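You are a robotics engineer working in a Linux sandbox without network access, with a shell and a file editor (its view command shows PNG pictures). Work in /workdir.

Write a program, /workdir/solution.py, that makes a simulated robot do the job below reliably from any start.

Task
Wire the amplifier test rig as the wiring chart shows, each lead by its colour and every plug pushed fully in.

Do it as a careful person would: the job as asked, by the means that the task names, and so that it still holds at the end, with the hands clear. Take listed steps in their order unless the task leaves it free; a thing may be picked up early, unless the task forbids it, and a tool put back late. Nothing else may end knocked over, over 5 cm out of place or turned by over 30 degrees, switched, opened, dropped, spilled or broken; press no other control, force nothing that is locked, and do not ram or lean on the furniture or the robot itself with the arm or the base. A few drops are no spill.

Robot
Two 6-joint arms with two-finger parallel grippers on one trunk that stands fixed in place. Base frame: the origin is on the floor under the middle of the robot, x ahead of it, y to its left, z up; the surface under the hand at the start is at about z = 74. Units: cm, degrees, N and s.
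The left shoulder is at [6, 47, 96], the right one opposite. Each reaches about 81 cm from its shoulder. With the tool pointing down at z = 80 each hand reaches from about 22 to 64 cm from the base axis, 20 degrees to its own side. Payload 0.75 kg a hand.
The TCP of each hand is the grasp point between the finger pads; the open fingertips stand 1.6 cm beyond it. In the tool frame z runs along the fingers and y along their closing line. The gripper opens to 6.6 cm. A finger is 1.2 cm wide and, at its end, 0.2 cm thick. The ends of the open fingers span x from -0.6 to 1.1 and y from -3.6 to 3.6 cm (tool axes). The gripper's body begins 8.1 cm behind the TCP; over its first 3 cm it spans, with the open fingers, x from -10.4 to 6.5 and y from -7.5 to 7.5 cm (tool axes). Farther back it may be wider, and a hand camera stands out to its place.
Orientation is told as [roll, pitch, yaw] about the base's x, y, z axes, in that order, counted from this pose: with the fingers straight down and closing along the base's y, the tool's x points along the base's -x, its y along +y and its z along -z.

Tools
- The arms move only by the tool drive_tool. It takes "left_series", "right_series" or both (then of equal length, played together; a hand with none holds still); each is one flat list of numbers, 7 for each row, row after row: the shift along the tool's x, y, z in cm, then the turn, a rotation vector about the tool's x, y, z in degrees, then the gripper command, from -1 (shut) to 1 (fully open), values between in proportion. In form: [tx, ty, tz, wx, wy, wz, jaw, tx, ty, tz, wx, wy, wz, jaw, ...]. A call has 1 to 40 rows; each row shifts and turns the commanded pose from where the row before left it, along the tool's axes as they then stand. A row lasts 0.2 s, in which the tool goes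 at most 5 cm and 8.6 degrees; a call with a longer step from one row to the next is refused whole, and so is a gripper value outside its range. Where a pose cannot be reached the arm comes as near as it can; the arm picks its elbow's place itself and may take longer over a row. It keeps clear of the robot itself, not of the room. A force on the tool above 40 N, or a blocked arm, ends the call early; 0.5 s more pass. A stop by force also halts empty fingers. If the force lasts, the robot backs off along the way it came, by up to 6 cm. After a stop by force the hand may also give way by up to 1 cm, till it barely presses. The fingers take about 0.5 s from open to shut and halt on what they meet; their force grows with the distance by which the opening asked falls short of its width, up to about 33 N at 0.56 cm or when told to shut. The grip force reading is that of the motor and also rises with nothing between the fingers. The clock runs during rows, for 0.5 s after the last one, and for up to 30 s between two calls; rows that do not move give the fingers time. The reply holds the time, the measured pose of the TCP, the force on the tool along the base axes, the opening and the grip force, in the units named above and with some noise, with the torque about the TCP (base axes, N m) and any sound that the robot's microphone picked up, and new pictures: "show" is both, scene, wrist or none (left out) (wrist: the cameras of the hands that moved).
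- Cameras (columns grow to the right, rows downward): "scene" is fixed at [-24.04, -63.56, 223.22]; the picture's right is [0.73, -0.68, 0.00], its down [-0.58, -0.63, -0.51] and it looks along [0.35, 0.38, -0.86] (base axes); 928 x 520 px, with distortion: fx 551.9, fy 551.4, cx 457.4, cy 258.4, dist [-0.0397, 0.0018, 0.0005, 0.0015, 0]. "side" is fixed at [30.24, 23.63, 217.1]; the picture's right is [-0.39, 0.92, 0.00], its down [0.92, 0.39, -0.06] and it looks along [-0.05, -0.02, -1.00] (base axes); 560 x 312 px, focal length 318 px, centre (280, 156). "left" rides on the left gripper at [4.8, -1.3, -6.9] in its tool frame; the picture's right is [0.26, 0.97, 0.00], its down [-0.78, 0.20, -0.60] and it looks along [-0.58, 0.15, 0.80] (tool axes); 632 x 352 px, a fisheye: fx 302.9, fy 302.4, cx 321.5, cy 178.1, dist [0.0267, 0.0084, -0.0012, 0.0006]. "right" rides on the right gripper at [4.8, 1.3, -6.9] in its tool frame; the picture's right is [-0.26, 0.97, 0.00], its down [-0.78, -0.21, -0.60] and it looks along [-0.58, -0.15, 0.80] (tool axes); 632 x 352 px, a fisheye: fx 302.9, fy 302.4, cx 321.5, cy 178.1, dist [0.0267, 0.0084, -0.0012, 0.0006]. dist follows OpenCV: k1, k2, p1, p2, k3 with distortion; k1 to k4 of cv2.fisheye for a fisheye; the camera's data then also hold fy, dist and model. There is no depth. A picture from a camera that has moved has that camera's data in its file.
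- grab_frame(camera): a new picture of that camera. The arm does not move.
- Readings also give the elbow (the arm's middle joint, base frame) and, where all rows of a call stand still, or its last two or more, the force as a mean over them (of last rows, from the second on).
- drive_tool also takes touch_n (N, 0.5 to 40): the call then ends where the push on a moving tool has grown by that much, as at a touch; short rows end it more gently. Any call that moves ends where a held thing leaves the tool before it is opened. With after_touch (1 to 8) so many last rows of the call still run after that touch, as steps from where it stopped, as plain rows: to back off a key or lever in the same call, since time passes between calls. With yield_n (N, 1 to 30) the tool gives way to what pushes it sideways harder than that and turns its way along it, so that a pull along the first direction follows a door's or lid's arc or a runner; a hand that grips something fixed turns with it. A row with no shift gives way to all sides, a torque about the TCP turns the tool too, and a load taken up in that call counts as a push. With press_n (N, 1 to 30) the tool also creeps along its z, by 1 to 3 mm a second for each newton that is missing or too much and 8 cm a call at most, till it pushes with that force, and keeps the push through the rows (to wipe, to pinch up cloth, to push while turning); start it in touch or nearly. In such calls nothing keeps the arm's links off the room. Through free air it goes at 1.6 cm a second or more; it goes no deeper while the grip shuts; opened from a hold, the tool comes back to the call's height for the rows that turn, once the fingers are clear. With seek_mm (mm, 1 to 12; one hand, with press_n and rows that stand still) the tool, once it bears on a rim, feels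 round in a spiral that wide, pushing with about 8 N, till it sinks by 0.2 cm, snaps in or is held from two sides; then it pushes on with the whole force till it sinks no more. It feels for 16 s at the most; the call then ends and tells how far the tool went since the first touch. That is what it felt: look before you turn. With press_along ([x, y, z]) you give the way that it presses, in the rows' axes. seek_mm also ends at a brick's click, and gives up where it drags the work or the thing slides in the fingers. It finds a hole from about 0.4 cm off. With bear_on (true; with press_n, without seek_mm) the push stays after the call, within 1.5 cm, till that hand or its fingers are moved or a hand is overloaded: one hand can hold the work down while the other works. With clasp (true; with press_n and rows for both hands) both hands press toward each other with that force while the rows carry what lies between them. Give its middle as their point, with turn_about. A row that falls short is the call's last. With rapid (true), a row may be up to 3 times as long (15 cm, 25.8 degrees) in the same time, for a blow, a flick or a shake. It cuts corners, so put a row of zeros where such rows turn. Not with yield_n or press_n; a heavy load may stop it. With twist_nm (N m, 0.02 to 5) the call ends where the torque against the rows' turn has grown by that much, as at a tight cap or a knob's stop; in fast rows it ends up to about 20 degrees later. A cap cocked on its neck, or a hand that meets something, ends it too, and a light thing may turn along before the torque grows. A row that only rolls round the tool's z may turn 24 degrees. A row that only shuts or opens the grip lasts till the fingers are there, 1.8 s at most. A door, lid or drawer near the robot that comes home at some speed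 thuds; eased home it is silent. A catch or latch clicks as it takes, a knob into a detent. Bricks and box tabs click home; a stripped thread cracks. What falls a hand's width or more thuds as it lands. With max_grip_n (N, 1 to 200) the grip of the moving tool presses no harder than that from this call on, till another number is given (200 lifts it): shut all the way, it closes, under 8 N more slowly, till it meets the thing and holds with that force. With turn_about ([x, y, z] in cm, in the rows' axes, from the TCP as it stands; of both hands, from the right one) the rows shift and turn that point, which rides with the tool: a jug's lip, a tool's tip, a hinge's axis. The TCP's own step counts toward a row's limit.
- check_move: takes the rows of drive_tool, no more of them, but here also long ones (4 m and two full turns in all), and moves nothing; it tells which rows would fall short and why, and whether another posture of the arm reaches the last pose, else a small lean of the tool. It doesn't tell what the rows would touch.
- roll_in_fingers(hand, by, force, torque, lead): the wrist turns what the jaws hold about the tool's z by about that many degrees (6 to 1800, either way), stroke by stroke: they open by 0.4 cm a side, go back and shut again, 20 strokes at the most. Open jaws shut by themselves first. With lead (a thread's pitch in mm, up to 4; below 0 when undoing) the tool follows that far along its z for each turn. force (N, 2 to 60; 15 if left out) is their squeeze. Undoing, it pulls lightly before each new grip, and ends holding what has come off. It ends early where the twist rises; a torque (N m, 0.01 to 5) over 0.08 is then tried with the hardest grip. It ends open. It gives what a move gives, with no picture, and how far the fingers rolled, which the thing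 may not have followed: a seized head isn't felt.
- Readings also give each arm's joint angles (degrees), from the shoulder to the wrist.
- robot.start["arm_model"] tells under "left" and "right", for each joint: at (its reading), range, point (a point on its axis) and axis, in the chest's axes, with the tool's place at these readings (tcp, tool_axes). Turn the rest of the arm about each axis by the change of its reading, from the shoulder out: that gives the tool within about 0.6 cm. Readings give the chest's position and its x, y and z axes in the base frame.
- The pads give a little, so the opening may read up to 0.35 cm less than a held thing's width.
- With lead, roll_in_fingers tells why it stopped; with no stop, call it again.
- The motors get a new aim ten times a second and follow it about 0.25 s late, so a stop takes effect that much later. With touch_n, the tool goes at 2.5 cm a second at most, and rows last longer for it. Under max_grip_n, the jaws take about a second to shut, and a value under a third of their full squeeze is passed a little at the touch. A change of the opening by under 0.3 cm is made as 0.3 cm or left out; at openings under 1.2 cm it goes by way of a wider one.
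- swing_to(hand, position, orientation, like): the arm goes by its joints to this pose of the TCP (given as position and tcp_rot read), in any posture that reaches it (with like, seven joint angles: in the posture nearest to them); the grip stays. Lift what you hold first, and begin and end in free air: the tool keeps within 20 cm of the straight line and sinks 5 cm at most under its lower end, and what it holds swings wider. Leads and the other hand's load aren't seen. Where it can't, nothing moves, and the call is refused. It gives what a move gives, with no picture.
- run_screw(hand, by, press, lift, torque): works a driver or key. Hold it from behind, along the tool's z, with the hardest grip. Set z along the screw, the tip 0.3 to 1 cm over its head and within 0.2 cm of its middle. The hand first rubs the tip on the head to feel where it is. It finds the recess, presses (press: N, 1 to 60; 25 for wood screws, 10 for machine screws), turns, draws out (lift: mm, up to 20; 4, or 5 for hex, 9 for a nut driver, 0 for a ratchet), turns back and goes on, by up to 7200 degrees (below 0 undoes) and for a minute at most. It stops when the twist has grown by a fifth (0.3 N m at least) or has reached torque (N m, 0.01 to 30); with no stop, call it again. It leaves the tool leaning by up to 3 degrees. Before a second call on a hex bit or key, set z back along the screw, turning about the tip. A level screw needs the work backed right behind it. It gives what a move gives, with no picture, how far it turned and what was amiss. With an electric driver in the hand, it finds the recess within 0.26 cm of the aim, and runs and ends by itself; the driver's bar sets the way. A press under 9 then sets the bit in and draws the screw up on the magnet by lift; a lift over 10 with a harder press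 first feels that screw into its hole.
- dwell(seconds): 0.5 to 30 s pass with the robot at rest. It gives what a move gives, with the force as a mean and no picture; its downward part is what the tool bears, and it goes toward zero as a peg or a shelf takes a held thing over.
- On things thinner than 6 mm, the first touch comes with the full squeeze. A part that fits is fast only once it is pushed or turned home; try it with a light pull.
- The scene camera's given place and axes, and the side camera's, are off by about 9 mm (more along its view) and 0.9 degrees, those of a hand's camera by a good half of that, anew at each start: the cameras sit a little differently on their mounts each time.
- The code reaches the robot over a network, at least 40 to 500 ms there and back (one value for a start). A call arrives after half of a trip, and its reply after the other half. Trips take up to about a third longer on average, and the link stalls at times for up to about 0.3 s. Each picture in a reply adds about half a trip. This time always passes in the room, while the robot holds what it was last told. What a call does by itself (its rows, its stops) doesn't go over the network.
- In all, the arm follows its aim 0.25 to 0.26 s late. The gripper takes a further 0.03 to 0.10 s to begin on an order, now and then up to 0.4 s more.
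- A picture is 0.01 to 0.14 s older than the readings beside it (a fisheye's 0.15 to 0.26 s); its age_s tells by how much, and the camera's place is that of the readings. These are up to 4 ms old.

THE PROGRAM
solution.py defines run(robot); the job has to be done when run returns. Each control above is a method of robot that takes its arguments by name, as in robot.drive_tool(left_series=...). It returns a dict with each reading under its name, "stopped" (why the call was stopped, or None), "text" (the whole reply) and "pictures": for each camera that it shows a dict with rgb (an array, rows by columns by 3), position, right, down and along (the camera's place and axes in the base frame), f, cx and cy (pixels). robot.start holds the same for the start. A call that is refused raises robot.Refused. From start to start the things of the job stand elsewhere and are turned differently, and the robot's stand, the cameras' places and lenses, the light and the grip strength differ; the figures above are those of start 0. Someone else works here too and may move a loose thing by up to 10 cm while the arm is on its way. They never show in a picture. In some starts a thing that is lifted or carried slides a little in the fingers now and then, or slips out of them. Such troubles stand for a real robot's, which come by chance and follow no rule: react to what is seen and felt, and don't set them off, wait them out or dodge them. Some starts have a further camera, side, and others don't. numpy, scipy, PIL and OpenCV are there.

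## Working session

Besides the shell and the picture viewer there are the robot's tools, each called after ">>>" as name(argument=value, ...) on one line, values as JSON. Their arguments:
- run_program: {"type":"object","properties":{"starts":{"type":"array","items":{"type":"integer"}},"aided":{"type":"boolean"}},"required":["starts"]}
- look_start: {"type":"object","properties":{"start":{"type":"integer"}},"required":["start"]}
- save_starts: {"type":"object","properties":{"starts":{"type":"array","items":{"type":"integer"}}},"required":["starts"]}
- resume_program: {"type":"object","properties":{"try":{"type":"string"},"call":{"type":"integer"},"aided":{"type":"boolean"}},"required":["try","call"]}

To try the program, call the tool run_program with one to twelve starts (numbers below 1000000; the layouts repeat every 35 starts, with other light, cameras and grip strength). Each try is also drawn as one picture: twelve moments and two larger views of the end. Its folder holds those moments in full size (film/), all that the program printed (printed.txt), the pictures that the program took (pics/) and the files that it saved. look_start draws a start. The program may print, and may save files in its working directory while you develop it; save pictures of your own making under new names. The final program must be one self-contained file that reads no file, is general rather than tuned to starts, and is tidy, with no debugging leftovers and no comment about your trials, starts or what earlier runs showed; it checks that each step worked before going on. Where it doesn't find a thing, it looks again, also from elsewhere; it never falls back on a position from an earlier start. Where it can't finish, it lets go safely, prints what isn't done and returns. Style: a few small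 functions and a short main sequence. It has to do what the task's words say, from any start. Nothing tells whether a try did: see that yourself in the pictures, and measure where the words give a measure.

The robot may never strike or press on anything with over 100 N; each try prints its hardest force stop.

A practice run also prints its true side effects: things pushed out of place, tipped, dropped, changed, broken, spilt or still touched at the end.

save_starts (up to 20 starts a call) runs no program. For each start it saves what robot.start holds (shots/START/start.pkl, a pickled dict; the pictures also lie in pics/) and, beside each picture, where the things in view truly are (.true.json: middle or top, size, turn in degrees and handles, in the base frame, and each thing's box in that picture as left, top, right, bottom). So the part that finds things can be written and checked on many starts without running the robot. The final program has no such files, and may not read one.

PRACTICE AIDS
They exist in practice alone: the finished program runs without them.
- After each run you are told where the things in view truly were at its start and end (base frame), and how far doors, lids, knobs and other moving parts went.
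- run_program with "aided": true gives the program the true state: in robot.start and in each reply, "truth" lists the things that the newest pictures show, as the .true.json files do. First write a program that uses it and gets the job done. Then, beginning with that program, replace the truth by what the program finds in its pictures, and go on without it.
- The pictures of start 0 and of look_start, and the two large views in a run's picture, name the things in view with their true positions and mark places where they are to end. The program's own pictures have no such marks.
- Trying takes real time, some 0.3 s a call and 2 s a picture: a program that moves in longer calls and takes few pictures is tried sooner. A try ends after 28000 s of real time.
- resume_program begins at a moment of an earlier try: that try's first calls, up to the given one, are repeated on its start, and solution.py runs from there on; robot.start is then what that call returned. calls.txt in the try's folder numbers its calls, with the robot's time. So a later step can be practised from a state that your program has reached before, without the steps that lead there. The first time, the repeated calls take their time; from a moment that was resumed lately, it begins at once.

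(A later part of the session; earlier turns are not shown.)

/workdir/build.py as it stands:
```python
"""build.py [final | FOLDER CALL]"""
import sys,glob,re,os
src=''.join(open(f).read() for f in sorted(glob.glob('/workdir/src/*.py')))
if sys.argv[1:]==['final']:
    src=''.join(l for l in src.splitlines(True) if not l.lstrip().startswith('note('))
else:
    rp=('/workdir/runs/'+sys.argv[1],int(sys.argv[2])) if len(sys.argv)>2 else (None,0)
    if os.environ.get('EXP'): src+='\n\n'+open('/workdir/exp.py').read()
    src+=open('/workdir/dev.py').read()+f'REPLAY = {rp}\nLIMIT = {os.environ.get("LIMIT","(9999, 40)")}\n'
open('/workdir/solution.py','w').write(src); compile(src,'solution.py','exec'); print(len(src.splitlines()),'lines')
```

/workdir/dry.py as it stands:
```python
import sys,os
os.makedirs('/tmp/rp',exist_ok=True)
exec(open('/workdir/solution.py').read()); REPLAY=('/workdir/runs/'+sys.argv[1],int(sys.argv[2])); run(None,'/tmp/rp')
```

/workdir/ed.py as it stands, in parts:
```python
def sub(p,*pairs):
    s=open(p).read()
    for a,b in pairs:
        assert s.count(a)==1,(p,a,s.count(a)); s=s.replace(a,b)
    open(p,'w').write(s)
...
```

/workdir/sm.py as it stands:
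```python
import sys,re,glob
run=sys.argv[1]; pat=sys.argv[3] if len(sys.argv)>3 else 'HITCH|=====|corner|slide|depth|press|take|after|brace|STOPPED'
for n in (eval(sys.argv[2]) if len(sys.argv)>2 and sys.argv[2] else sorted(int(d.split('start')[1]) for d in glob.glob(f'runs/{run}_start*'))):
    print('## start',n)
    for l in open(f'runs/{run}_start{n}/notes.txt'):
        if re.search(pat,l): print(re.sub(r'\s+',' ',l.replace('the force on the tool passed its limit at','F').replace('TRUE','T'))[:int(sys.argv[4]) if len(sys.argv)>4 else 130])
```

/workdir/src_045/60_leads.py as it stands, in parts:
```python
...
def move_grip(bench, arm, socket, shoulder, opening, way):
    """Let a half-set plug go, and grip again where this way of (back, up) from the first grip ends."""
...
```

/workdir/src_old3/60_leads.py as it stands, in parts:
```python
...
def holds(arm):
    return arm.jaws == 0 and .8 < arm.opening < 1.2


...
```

```bash
cd /workdir && cat src/60_leads.py src/90_main.py dev.py
```

```text
# ---------------------------------------------------------------- taking a plug

# Grips as (distance behind the body, pitch, roll). The rough ones only serve to move a plug to a better place.
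ROUGH_GRIPS = [(back, pitch, roll) for back in (0, 5, 9) for roll in (0, 20, -20, 35, -35) for pitch in (-15, 0, 15)]
# The hand's outline with nearly shut fingers: depth along the tool, half width, and reach along -x and +x.
HAND_OUTLINE = np.array([(-11, 8, 11, 7), (-7.6, 8, 11, 7), (-7, 6.2, 6.4, 7), (-3.4, 5.5, 2.6, 7),
                         (-2.5, 3.5, 2.1, 2.1), (1.6, 1.8, .6, 1.2)])


def loose(bench, view, plugs):
    """Those of the plugs that lie beside the rig and are not a plugged one seen against the table."""
    eye, kept = view.camera[:3, 3], []
    for plug in plugs:
        middle = placed(plug.pose, (1.35, 0, 0))
        x, y, _ = placed(inv(bench.rig), middle)
        above = placed(inv(bench.rig), middle + (eye - middle) * (SOCKET_Z - RADIUS) / (eye[2] - middle[2]))
        if not (x > -1 and abs(y) < 38) and all(np.hypot(above[0] + 2, above[1] - SOCKETS[socket]) > 2
                                                 for socket, colour in bench.plugged.items() if colour == plug.colour):
            kept.append(plug)
    return kept


def search(bench, arm, colour, near):
    """The loose plugs of this colour as seen from one place after another, beginning with `near`."""
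    spots = [np.array((x, bench.home[1, 3] + y * arm.sign)) for x, y in product((26, 37), (14, 31, 48, 64))]
    for spot in [near] + sorted(spots, key=lambda spot: norm(spot - near)):
        with suppress(Hitch):
            rise(arm)
            arm.jaws = 6.6
            arm.go(hand((*spot, 96), pitch=15), look=True)
            view = arm.view()
            plugs = loose(bench, view, find_plugs(view, [colour], spot + (5, 0), 22))[:2]
            yield sorted(plugs, key=lambda plug: .15 * abs(plug.pose[0, 3] - 24) - plug.score
                         if norm(plugs[0].pose[:2, 3] - plugs[-1].pose[:2, 3]) < 8 else 0)


def gripping(pitch, roll=0):
    """The tool's pose in a plug's frame, with the pads on its body and their ends on the table."""
    tip, tilt = placed(hand((0, 0, 0), pitch=pitch), (.78, 0, 1.6)), np.radians(abs(roll))
    beyond = (RADIUS - (RADIUS + .2) * np.sin(tilt)) / np.cos(tilt)
    return pose(roll=roll) @ hand((.8 - tip[0], 0, -tip[2] - beyond), pitch=pitch)


def over(arm, plug, back, pitch, roll):
    """The tool's pose for gripping a lying plug, turned a little where the wrist's range ends."""
    turn = wrapped(heading(plug) - arm.bearing(plug))
    return plug @ pose((1.3 - back, 0, 0), yaw=np.clip(turn, -163, 163) - turn) @ pose((-1.3, 0, 0)) @ gripping(pitch, roll)


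def choose_grip(bench, arm, plug, grips):
    """The first grip in which the hand reaches the plug and keeps clear of the rig and its plugs."""
    plugged = [(x, SOCKETS[socket], SOCKET_Z) for socket in bench.plugged for x in (-2, -3, -4)]
    wall = placed(bench.home, grid(np.arange(-40, 10, 2), [-82], np.arange(0, 14, 2)).reshape(-1, 3))
    obstacles = np.r_[placed(bench.rig, [*RIG_EDGES[:, 0], *plugged]), wall]

    def is_clear(grip):
        x, y, z = placed(inv(over(arm, plug, *grip)), obstacles).T
        side, ahead, behind = (np.interp(z, HAND_OUTLINE[:, 0], size, right=0) for size in HAND_OUTLINE.T[1:])
        return not np.any((abs(y) < side) & (-ahead < x) & (x < behind))

    return first_lean(arm, lambda *grip: over(arm, plug, *grip), filter(is_clear, grips))


def look_closely(bench, arm, plug, grips):
    """Follow the plug with the hand right above it until it lies still there; gives its pose and a grip."""
    rise(arm, height=10)
    where, arm.jaws = plug.pose, 4.2
    grip = choose_grip(bench, arm, where, grips)
    arm.go(shifted(over(arm, where, *grip) @ pose((0, 0, -5)), z=6))
    for _ in range(4):
        arm.go(over(arm, where, *grip) @ pose((0, 0, -5)), look=True)
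        view = arm.view()
        found = loose(bench, view, find_plugs(view, [plug.colour], placed(where, (1.35, 0, 0)), 6, .35))
        if not found:
            break
        last, where = where, min((p.pose for p in found), key=lambda T: norm(difference(T, where)))
        note('close', plug.colour, grip, where[:3, 3], heading(where), 'moved', difference(where, last) * DEG, truth(where))
        if norm(difference(where, last) * (1, 1, 1, 0, 0, 5)) < 1.5:
            return where, grip
        grip = choose_grip(bench, arm, where, grips)
    raise Hitch(f'the {plug.colour} plug is not where it was seen')


def take(arm, plug, back, pitch, roll):
    """Grip the plug, or its cable at `back` behind it, and lift it; sets the tool's pose in the plug's frame."""
    goal, arm.jaws = over(arm, plug, back, pitch, roll), 2.4
    for up in (2.2, 1.3, .7):
        arm.go(shifted(goal, z=up), speed=2 if up > 2 else .5)
    arm.jaws = 1.7
    arm.go(goal, push=(0, 0, -3), speed=.5)
    arm.set_jaws(0)
    tool = arm.tool
    table = min(placed(tool, [(.78, .72, 1.6), (.78, -.72, 1.6)])[:, 2].min(), TABLE + .1)
    middle = tool[:3, 3] + tool[:3, 2] * (table + RADIUS - tool[2, 3]) / tool[2, 2]
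    held = pose(middle, yaw=facing(tool))
    held = held @ pose((placed(inv(held), plug[:3, 3])[0] - back, 0, 0), roll=roll)
    note('take', arm.opening, 'table', table, 'held-plug', difference(held, plug) * DEG, truth(held))
    if not (arm.holds() or back and arm.opening > .1):
        arm.set_jaws(2.4)
        raise Hitch('the plug was missed')
    arm.grip = inv(held) @ tool
    arm.go(shifted(tool, z=3), speed=1.5)
    note('lifted', arm.opening, truth(arm.tool @ inv(arm.grip)))


def let_go(arm):
    """Ease off, open a little and draw the fingers back along themselves."""
    with suppress(Hitch):
        arm.bear((0, 0, 0))
    tool, arm.grip = arm.tool, None
    arm.set_jaws(1.9)
    arm.go(tool @ pose((0, 0, -3.5)), speed=1.5)


def resting_place(bench, arm, colour):
    """Where a plug of this lead lies well in reach, outside its first socket."""
    return bench.rig @ pose((-7.5, SOCKETS[CHART[colour][0]] + 20 * arm.sign, RADIUS), yaw=-90 * arm.sign)


def put_down(bench, arm, colour):
    """Lay the held plug on the table, to be taken anew."""
    with suppress(Hitch):
        x, y, _ = placed(inv(bench.rig), arm.tool[:3, 3])
        if x > -5 and abs(y) < 38:
            arm.go(shifted(arm.tool, x=-3), speed=1)
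        rise(arm, height=11)
        for up in (9, 1.5, .2):
            arm.go(shifted(resting_place(bench, arm, colour), z=up) @ arm.grip, speed=3)
    let_go(arm)


# ---------------------------------------------------------------- plugging it in

# Places of a plug's rear shoulder: pin on the socket's rim, caught in its mouth, and fully in.
RIM, HALF_IN, HOME = -4.6, -3.45, -2.75


def holding_at(arm, rig, socket, x, y=0, z=0):
    """The tool's pose with the held plug before the socket; the hand rolls toward a far-off shoulder."""
    def rolled(roll, *shift):
        return rig @ pose(np.add(shift, (0, SOCKETS[socket], SOCKET_Z)), roll=-roll * arm.sign) @ arm.grip

    rolls = (roll for elbow in (70, 60, 35) for roll in range(0, 50, 10) if arm.reaches(rolled(roll, HOME, 0, 0), elbow))
    return rolled(next(rolls, 40), x, y, z)


def is_tall(socket):
    return abs(SOCKETS[socket]) > 23


def carry(bench, arm, socket, first):
    """Bring the held plug along the front of the rig. By its first plug a lead is lifted clear of the others
    and laid out where its second plug is in reach."""
    def before_rig(x, y, z, pitch, yaw):
        return bench.rig @ hand((x, np.clip(y, -58, 58), z), pitch=pitch, yaw=yaw)

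    y, turn = placed(inv(bench.rig), arm.tool[:3, 3])[1], arm.coordinates(arm.joints)[5]
    way, yaw = [before_rig(-4, y - 4 * arm.sign, 11.5, 0, turn / 2)], -75 * arm.sign * first
    if first:
        way = [before_rig(-8, y, 42, 0, yaw), before_rig(-6, SOCKETS[socket] + 29 * arm.sign, 42, 0, yaw)]
    for goal in (shifted(arm.tool, z=6), *way, before_rig(-4, SOCKETS[socket] + 7 * arm.sign, 11.5, -5, yaw)):
        arm.go(goal, speed=3)
        if not arm.holds():
            raise Hitch('the plug slipped out')


def present(bench, arm, socket, slack):
    """Hold the plug where its socket is in view, and take its pose in the fingers anew if its tip is off by `slack`."""
    arm.go(holding_at(arm, bench.rig, socket, -8, z=5), speed=3, look=True)
    if not arm.holds():
        raise Hitch('the plug slipped out')
    seen = seen_grip(arm)
    off = placed(arm.grip @ inv(seen), (4.3, 0, 0)) - (4.3, 0, 0)
    note('present', off, 'lean', np.degrees(np.arcsin(arm.grip[0, 2])), np.degrees(np.arcsin(seen[0, 2])), truth(arm.tool @ inv(arm.grip)))
    if norm(off * (.6, 1, 1)) > slack:
        arm.grip = seen
    if not (8 if is_tall(socket) else -2) < np.degrees(np.arcsin(arm.grip[0, 2])) < 36:
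        raise Hitch('the plug has turned in the fingers')


def depth(bench, arm):
    """How far in the held plug's shoulder is at the least, by the hand's place and by a new picture."""
    arm.look()
    tool = inv(sight_rig(bench, arm)) @ arm.tool
    felt, seen = (placed(tool @ inv(grip), (2.7, 0, 0))[0] - 2.7 for grip in (arm.grip, seen_grip(arm)))
    note('depth', felt, seen, arm.snapped, np.degrees(arm.joints[2]), bench.rig[:2, 3], heading(bench.rig), truth(arm.tool @ inv(arm.grip)))
    return min(felt, seen + .15)


def line_up(arm, goal, way):
    """Glide down to the goal along the way, in short steps that make up for the joints' friction."""
    for _ in range(3):
        for back, up in ((2.4, 1.6), (1.4, .8), (.6, .3), (0, 0)):
            arm.go(shifted(goal, *(0, 0, up) - back * way), speed=2 if back > 2 else .4)
        note('lined', difference(arm.tool, goal) * DEG)
        if norm(np.cross(arm.tool[:3, 3] - goal[:3, 3], way)) < .2:
            return


def press(bench, arm, socket, pushes):
    """Press on and a little down, ever harder, until the plug snaps in or the grip or the rig gives way."""
    start, way = arm.tool[:3, 3], bench.rig[:3, 0]
    with suppress(Hitch):
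        for push in pushes:
            if not arm.snapped and (arm.tool[:3, 3] - start) @ way < 1.3:
                if not arm.other.braced:
                    brace(bench, arm.other, socket)
                share = min(.8 * push, 26)
                arm.bear(share * way + min(push / 3, 9) * arm.tool[:3, 2], (push - share) * way, hold=2)
                note('press', push, arm.snapped, (arm.tool[:3, 3] - start), 'F', force(arm).round(), force(arm.other).round(), placed(inv(bench.rig), arm.other.tool[:3, 3]))


def set_in(bench, arm, socket):
    """Slide the held plug's pin into the socket's mouth; on the rim, look again and try a little aside."""
    for tried, (y, z) in enumerate(((0, 0), (0, 0), (0, .3), (0, -.3), (.3, 0), (-.3, 0))):
        present(bench, arm, socket, .12 if tried else .25)
        with suppress(Hitch):
            rig = sight_rig(bench, arm)
            line_up(arm, holding_at(arm, rig, socket, RIM - .3, y, z), rig[:3, 0])
            note('before', socket, y, z, placed(inv(rig), (arm.tool @ inv(arm.grip))[:3, 3]) - (0, SOCKETS[socket], SOCKET_Z), truth(arm.tool @ inv(arm.grip)))
            arm.go(holding_at(arm, rig, socket, RIM + .5, y, z), push=rig[:3, 0], speed=.4)
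            arm.go(holding_at(arm, rig, socket, HALF_IN, y, z), push=4 * rig[:3, 0], speed=.4)
        for push in (18, 27):
            press(bench, arm, socket, [push])
            reached = HOME if arm.snapped else depth(bench, arm)
            if reached > HALF_IN - .35:
                return
            if reached < RIM + .4:
                break
        arm.go(holding_at(arm, bench.rig, socket, RIM - 1.5), speed=.7)
    raise Hitch('the plug does not go in')


def move_grip(bench, arm, socket, shoulder, opening, way):
    """Let a half-set plug go, and grip again where this way of (back, up) from the first grip ends."""
    arm.bear((0, 0, 0), look=True)
    rig = sight_rig(bench, arm)
    arm.set_jaws(opening)
    for back, up in way:
        arm.go(holding_at(arm, rig, socket, shoulder - back, z=up), speed=.5)
    arm.set_jaws(0)
    note('behind', way[-1], arm.opening, placed(inv(rig), (arm.tool @ inv(arm.grip))[:3, 3]) - (shoulder, SOCKETS[socket], SOCKET_Z), bench.rig[:2, 3], heading(bench.rig))


def press_from_behind(bench, arm, socket):
    """Press a half-set plug by its shoulder; failing that, take its body again, which shows if it is still there."""
    with suppress(Hitch):
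        arm.bear((0, 0, 0))
    shoulder = min(depth(bench, arm), HALF_IN + .25)
    if shoulder > HALF_IN - .3 and not arm.snapped:
        with suppress(Hitch):
            move_grip(bench, arm, socket, shoulder, 1.9, ((2.7, 0), (2.3, 0), (1.95, 0)))
            brace(bench, arm.other, socket, more=4 * is_tall(socket))
            press(bench, arm, socket, (18, 27, 34, 40, 45))
        if not arm.snapped:
            move_grip(bench, arm, socket, shoulder, 2.6, ((1.6, 1.2), (.7, .5), (0, 0)))
    if not (arm.snapped or shoulder > HALF_IN - .3 and arm.holds()):
        raise Hitch('the plug is not in its socket')


def plug_in(bench, arm, socket):
    """Set the held plug in its socket, press it home and let go; tells whether it snapped in."""
    arm.snapped = False
    set_in(bench, arm, socket)
    for _ in range(4):
        if not arm.snapped:
            press(bench, arm, socket, (24, 30, 35, 40, 45))
        if not arm.snapped:
            press_from_behind(bench, arm, socket)
    with suppress(Hitch):
        let_go(arm)
    return arm.snapped


def inspect(bench, arm, socket):
    arm.jaws = 6.6
    arm.go(finger_at(bench.rig, (-2, SOCKETS[socket] + 3 * arm.sign, 12), -5, -15 * arm.sign), look=True)
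    sight_rig(bench, arm)
    note('after', socket, bench.rig[:3, 3], heading(bench.rig), truth(bench.rig @ pose((HOME, SOCKETS[socket], SOCKET_Z))))


def fetch(bench, arm, colour, socket, near):
    """Find and take a plug of this colour; tells whether it is held fit to be plugged in."""
    pitches = (-20, -15, -10) if is_tall(socket) else (-15, -8, -2)
    grips = [(0, pitch, roll) for roll in (0, 10, -10, 20, -20) for pitch in pitches]
    for plugs in search(bench, arm, colour, near):
        for choice, plug in product((grips, grips + ROUGH_GRIPS), plugs):
            note('=====', colour, socket, len(choice), plug.pose[:3, 3], heading(plug.pose), truth(plug.pose))
            with suppress(Hitch):
                where, grip = look_closely(bench, arm, plug, choice)
                take(arm, where, *grip)
                return grip in grips
    raise Hitch(f'no loose {colour} plug was found')


def connect(bench, arm, colour, socket):
    """Put one plug of this lead into the socket, trying anew after each hitch."""
    first, station = colour not in bench.plugged.values(), np.clip(bench.home[0, 3] - 12, 38, 42)
    near = bench.home[:2, 3] * (0, 1) + (30, 58 * arm.sign) if first else resting_place(bench, arm, colour)[:2, 3]
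    for tried in range(5):
        if arm.time > TIME_LIMIT:
            break
        with suppress(Hitch):
            slide_rig(bench, station, short=3)
            rise(arm)
            arm.go(hand((*near, 96), pitch=15))
            brace(bench, arm.other, socket)
            if fetch(bench, arm, colour, socket, near):
                carry(bench, arm, socket, first)
                seated = plug_in(bench, arm, socket)
                bench.plugged[socket] = colour
                with suppress(Hitch):
                    inspect(bench, arm, socket)
                return seated
        with suppress(Hitch):
            if arm.grip is not None:
                near = resting_place(bench, arm, colour)[:2, 3]
                put_down(bench, arm, colour) if arm.opening > .1 else let_go(arm)
            elif tried == 1 and not first:
                slide_rig(bench, station + 11)  # draws the lead's free end away from the table's edge
            locate_rig(bench, arm)
    return False


def run(robot):
    bench = Bench(robot)
    try:
        survey(bench)
        for colour, sockets in CHART.items():
            for socket in sockets:
                if not connect(bench, bench.arms[SOCKETS[sockets[0]] < 0], colour, socket):
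                    print(f'Not done: the {colour} lead is not fully in {socket}')
        slide_rig(bench, ends_of(bench.home))
    except Hitch as hitch:
        print('Not done:', hitch)
    park(*bench.arms)


# ======================= development harness
import pickle, os, traceback, time as _time
DEG = np.array([1, 1, 1, 57.3, 57.3, 57.3])
np.set_printoptions(precision=2, suppress=True, linewidth=250)
HITCHES = [0]
def _hitch(self, text):
    Exception.__init__(self, text); HITCHES[0] += REC.n >= len(REC.old)
    note('HITCH', text, '@', '>'.join(f.name for f in traceback.extract_stack()[-6:-1] if f.name not in ('run', '<module>')))
Hitch.__init__ = _hitch
class Rec:
    def __init__(s, robot, replay=None, upto=0, out='.'):
        s.r = robot; s.t0 = _time.time(); s.n = 0; s.old = []; s.f = open(out + '/log.pkl', 'wb'); s.notes = open(out + '/notes.txt', 'w'); s.times = open(out + '/times.txt', 'w'); s.Refused = getattr(robot, 'Refused', ValueError)
        if replay:
            with open(replay + '/log.pkl', 'rb') as f:
                try:
                    while len(s.old) <= upto: s.old.append(pickle.load(f))
                except EOFError: pass
        s.start = s.last = s.old[0][2] if s.old else robot.start; s.truth = []; s.dump('start', {}, s.start)
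    def dump(s, name, kw, res): pickle.dump((name, kw, res), s.f); s.f.flush()
    def __getattr__(s, name):
        def call(**kw):
            s.n += 1
            if s.n < len(s.old):
                res = s.old[s.n][2]; s.old[s.n - 1] = None
                o = s.old[s.n][1]
                if any(k not in o or np.shape(o[k]) != np.shape(kw[k]) or (np.ndim(kw[k]) and np.abs(np.subtract(o[k], kw[k])).max() > .05) for k in kw): note('REPLAY DIFFERS')
            elif s.r is None or s.last.get('time', 0) > LIMIT[0] or HITCHES[0] > LIMIT[1] or _time.time() - s.t0 > 8400: raise SystemExit
            else:
                t0 = _time.time(); res = getattr(s.r, name)(**kw)
                print(s.n, round(_time.time() - t0, 1), round(res.get('time', s.last.get('time', 0)) - s.last.get('time', 0), 1), len(res.get('pictures', {})), file=s.times, flush=True)
            s.dump(name, kw, res); s.last = res if 'left_position' in res else s.last
            if res.get('pictures'): s.truth = res.get('truth', [])
            if res.get('stopped'): note('STOPPED', res['stopped'][:150])
            ex = [l for l in res.get('text', '').split('\n') if l and not l.startswith(('left_', 'right_', 'chest', 'time', 'stopped', 'left joints', 'right joints', 'every row', 'stops so far', 'left hand would', 'right hand would'))]
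            if ex: note('TEXT', ' | '.join(ex)[:200])
            return res
        return call
def note(*a):
    f = lambda v: f'{v:.2f}' if isinstance(v, (float, np.floating)) else str(v)
    print(REC.n, f"t{REC.last.get('time', 0):.0f}", *map(f, a), file=REC.notes, flush=True)
def truth(T):
    c = placed(T, (1.75, 0, 0)); ts = [t for t in REC.last.get('truth', []) if 'plug' in t['name']]
    if not ts: return ''
    t = min(ts, key=lambda t: norm(t['centre'] - c))
    return f"TRUE d{placed(inv(T), t['centre']) - (1.75, 0, 0)} yaw{wrapped(t['yaw'] + 90 - heading(T)):.0f} tilt{t['tilt']}"
def things(what=''):
    r = REC.grab_frame(camera='scene'); T = r.get('truth', [])
    return 'THINGS ' + ' '.join(f"{t['name'].split()[0][0]}{tuple(np.round(t['centre']).astype(int).tolist())}".replace(' ', '') for t in T if what in t['name'])
def layout():
    P = [pickle.load(open(f'/workdir/shots/{n}/start.pkl', 'rb'))['left_position'] for n in range(35)] if os.path.exists('/workdir/shots') else None
    return int(np.argmin(norm(np.subtract(P, REC.start['left_position']), axis=1)))
def force(arm): return np.array(REC.last.get(arm.side + '_mean force', REC.last[arm.side + '_ft_force']))
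_run = run
def run(robot, out='.'):
    global REC
    REC = Rec(robot, *REPLAY, out=out); t0 = _time.time()
    try: _run(REC)
    except SystemExit: pass
    except Exception: print(traceback.format_exc()[-900:])
    print('calls', REC.n, 'sim', REC.last.get('time'), 'real', round(_time.time() - t0))
```

```bash
cd /workdir && python sm.py 045 "[8,0,25,33,19,9,26,11,30,1,17]" "behind" 150 | head -90
```

```text
## start 8
350 t639 behind (1.95, 0) 0.64 [-1.83 -0.04 -0.08] [36.84 2.11] -0.79 
## start 0
184 t342 behind (1.95, 0) 1.02 [-1.8 -0. 0.01] [39.82 7.2 ] -1.88 
195 t360 behind (0, 0) 1.02 [ 0.01 -0.04 0.02] [40. 7.19] -2.00 
455 t812 behind (1.95, 0) 0.64 [-1.87 0.13 -0.01] [37.19 6.75] -1.46 
508 t906 behind (1.95, 0) 0.45 [-2.19 0.06 0.06] [36.82 6.77] -1.02 
## start 25
312 t600 behind (1.95, 0) 0.64 [-2.04 0.17 0.11] [37.12 1.95] -1.19 
323 t623 behind (0, 0) 1.04 [ 0.04 0.17 -0.04] [37.13 1.89] -1.24 
336 t649 behind (1.95, 0) 1.04 [-1.8 0.07 0.13] [37.12 1.99] -1.28 
347 t672 behind (0, 0) 1.04 [-0.07 -0.07 -0.1 ] [37.12 1.99] -1.32 
446 t858 behind (1.95, 0) 0.64 [-1.93 0.03 0.02] [36.26 2.03] -0.08 
## start 33
163 t305 behind (1.95, 0) 0.59 [-1.9 0.04 0.01] [40.74 12.13] -0.72 
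174 t324 behind (0, 0) 1.07 [0.17 0.05 0.01] [41.3 12.27] -2.47 
461 t834 behind (1.95, 0) 0.63 [-2. -0.05 -0.04] [39.54 12.51] -0.33 
472 t855 behind (0, 0) 1.04 [-0.13 0.01 0.02] [39.55 12.55] -0.45 
## start 19
145 t248 behind (1.95, 0) 0.45 [-2.2 0.05 -0.19] [38.99 -7.8 ] 0.44 
190 t322 HITCH the arm was stopped @ connect>plug_in>press_from_behind>bear>drive 
197 t333 behind (1.95, 0) 0.63 [-2.01 0.11 -0.15] [38.59 -7.92] 0.44 
401 t654 behind (1.95, 0) 0.66 [-1.86 0.05 0.21] [37.34 -8.17] 1.12 
## start 9
195 t362 behind (1.95, 0) 0.59 [-1.91 0.02 0.05] [37.25 2.17] -0.61 
196 t364 HITCH the arm was stopped @ plug_in>press_from_behind>brace>bear>drive 
207 t386 behind (0, 0) 1.01 [0.46 0.27 0.16] [37.87 2.47] -2.59 
393 t708 behind (1.95, 0) 0.59 [-1.95 0.07 -0.05] [37.86 1.67] 0.50 
441 t792 behind (1.95, 0) 0.62 [-1.83 0.06 0.2 ] [37.83 1.81] 0.38 
497 t889 behind (1.95, 0) 0.66 [-1.9 0.1 0.05] [37.28 1.73] 1.33 
## start 26
378 t737 behind (1.95, 0) 0.62 [-1.97 -0.03 -0.1 ] [36.41 7.24] -0.48 
389 t760 behind (0, 0) 1.05 [ 0.09 0.05 -0.03] [36.45 7.2 ] -0.46 
402 t787 behind (1.95, 0) 0.68 [-1.89 0.04 0.12] [36.43 7.27] -0.60 
## start 11
161 t276 behind (1.95, 0) 0.48 [-1.92 0.09 -0.04] [38.47 2.31] -0.53 
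204 t351 HITCH the arm was stopped @ connect>plug_in>press_from_behind>bear>drive 
211 t361 behind (1.95, 0) 1.04 [-1.74 0.1 0.24] [38.46 2.26] -1.58 
224 t382 behind (0, 0) 1.04 [-0.01 0.04 -0.05] [38.65 2.19] -2.61 
## start 30
355 t630 behind (1.95, 0) 0.59 [-2. -0.11 0.01] [36.7 1.76] 0.21 
446 t788 behind (1.95, 0) 0.43 [-1.91 -0.1 -0.03] [36.12 1.84] 1.51 
447 t789 HITCH the arm was stopped @ plug_in>press_from_behind>brace>bear>drive 
## start 1
169 t293 HITCH the arm was stopped @ connect>plug_in>press_from_behind>bear>drive 
176 t304 behind (1.95, 0) 0.58 [-2.07 0.12 -0.03] [39. -2.43] -0.49 
190 t327 behind (0, 0) 1.04 [ 0.04 -0.12 0.05] [39.46 -2.4 ] -1.31 
394 t662 behind (1.95, 0) 0.58 [-1.91 0.11 -0.15] [38.25 -2.53] -0.46 
395 t663 HITCH the arm was stopped @ plug_in>press_from_behind>brace>bear>drive 
## start 17
95 t177 behind (1.95, 0) 0.63 [-1.91 0.04 -0. ] [40.06 7.57] -0.15 
292 t510 behind (1.95, 0) 1.01 [-1.95 0.14 0.03] [39.66 7.04] -1.17 
299 t522 behind (0, 0) 1.01 [0. 0.04 0.04] [39.01 7.43] -0.60 
475 t814 behind (1.95, 0) 0.17 [-1.83 0.12 0.21] [37.85 7.53] 0.89 
```

```bash
cd /workdir && cat sm.py s3.py; ls runs | tail -30; df -h /workdir | tail -1; nproc
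```

```text
import sys,re,glob
run=sys.argv[1]; pat=sys.argv[3] if len(sys.argv)>3 else 'HITCH|=====|corner|slide|depth|press|take|after|brace|STOPPED'
for n in (eval(sys.argv[2]) if len(sys.argv)>2 and sys.argv[2] else sorted(int(d.split('start')[1]) for d in glob.glob(f'runs/{run}_start*'))):
    print('## start',n)
    for l in open(f'runs/{run}_start{n}/notes.txt'):
        if re.search(pat,l): print(re.sub(r'\s+',' ',l.replace('the force on the tool passed its limit at','F').replace('TRUE','T'))[:int(sys.argv[4]) if len(sys.argv)>4 else 130])
import re,glob,sys
run=sys.argv[1]
for d in sorted(glob.glob(f'runs/{run}_start*'),key=lambda d:int(d.split('start')[1])):
    rows=[];cur=None;br=''
    for l in open(d+'/notes.txt'):
        w=l.split()
        if len(w)<3: continue
        if w[2]=='brace': br=re.sub(r'\s+',' ',l.split('brace')[1].strip()); br=br.split()[0][:2]+' '+' '.join(re.findall(r'\[[^\]]*\]',br)[1:]).replace('.','')
        if w[2]=='=====':
            m=re.match(r'\S+ \S+ ===== (\w+) (.*?) (15|60) ',l); 
            if not cur or cur[0]!=m[2]: cur=[m[2],br,[]]; rows.append(cur)
        if w[2]=='press' and cur: cur[2].append(w[3]+'*'*(w[4]=='True'))
        if w[2]=='behind' and cur: cur[2].append('B' if '1.95' in l[:40] else 'G')
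        if w[2]=='STOPPED' and cur: cur[2].append('STOP')
    print('##',d.split('start')[1])
    for s,b,p in rows:
        p=' '.join(p).replace('18 24 30 35 40 45','>45').replace('24 30 35 40 45','>45').replace('18 27 34 40 45','>45')
        if len(sys.argv)<3 or re.search(sys.argv[2],s): print('  ',s.ljust(9),b.ljust(30),p[:120])
041_start5
041_start6
041_start7
041_start8
042_start0
042_start10
042_start12
042_start13
042_start14
042_start19
042_start25
042_start33
042_start34
042_start6
042_start7
042_start8
043_start1
044_start2
045_start0
045_start1
045_start10
045_start11
045_start17
045_start19
045_start25
045_start26
045_start30
045_start33
045_start8
045_start9
/dev/vda        252G  8.4G   73G  11% /
2
```

```bash
cd /workdir && cat ed.py && PYTHONPATH=. python - <<'E'
from ed import *
sub('src/60_leads.py', """            move_grip(bench, arm, socket, shoulder, 1.9, ((2.7, 0), (2.3, 0), (1.95, 0)))
""", """            for back in (1.95, 2.35):
                move_grip(bench, arm, socket, shoulder, 1.9, ((back + .75, 0), (back + .35, 0), (back, 0)))
                if not arm.holds():
                    break
""")
E
grep -n "for back in (1.95" -A6 src/60_leads.py; LIMIT="(1350, 30)" python build.py; python dry.py 045_start8 340 2>&1 | tail -8
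```

```text
def sub(p,*pairs):
    s=open(p).read()
    for a,b in pairs:
        assert s.count(a)==1,(p,a,s.count(a)); s=s.replace(a,b)
    open(p,'w').write(s)
def between(p,a,b,new):
    s=open(p).read(); i=s.index(a); j=s.index(b,i) if b else len(s); open(p,'w').write(s[:i]+new+s[j:])
1249 lines
  File "<string>", line 1018, in present
  File "<string>", line 559, in go
  File "<string>", line 612, in move
  File "<string>", line 596, in drive
  File "<string>", line 463, in read
KeyError: 'left_gripper_width'

calls 42 sim 96.3 real 11Traceback (most recent call last):
  File "<stdin>", line 2, in <module>
  File "/workdir/ed.py", line 3, in sub
    for a,b in pairs:
        ^^^
ValueError: too many values to unpack (expected 2)
```

```bash
cd /workdir && cat dry.py; PYTHONPATH=. python - <<'E'
from ed import *
sub('src/60_leads.py', ("""            move_grip(bench, arm, socket, shoulder, 1.9, ((2.7, 0), (2.3, 0), (1.95, 0)))
""", """            for back in (1.95, 2.35):
                move_grip(bench, arm, socket, shoulder, 1.9, ((back + .75, 0), (back + .35, 0), (back, 0)))
                if not arm.holds():
                    break
"""))
E
grep -n "for back in (1.95" -A6 src/60_leads.py; LIMIT="(1350, 30)" python build.py; ls runs/045_start8; python dry.py 045_start8 40 2>&1 | tail -12
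```

```text
import sys,os
os.makedirs('/tmp/rp',exist_ok=True)
exec(open('/workdir/solution.py').read()); REPLAY=('/workdir/runs/'+sys.argv[1],int(sys.argv[2])); run(None,'/tmp/rp')
252:            for back in (1.95, 2.35):
253-                move_grip(bench, arm, socket, shoulder, 1.9, ((back + .75, 0), (back + .35, 0), (back, 0)))
254-                if not arm.holds():
255-                    break
256-            brace(bench, arm.other, socket, more=4 * is_tall(socket))
257-            press(bench, arm, socket, (18, 27, 34, 40, 45))
258-        if not arm.snapped:
1252 lines
calls.txt
film
film.png
log.pkl
notes.txt
pics
printed.txt
solution.py
times.txt
calls 41 sim 92.8 real 12
```

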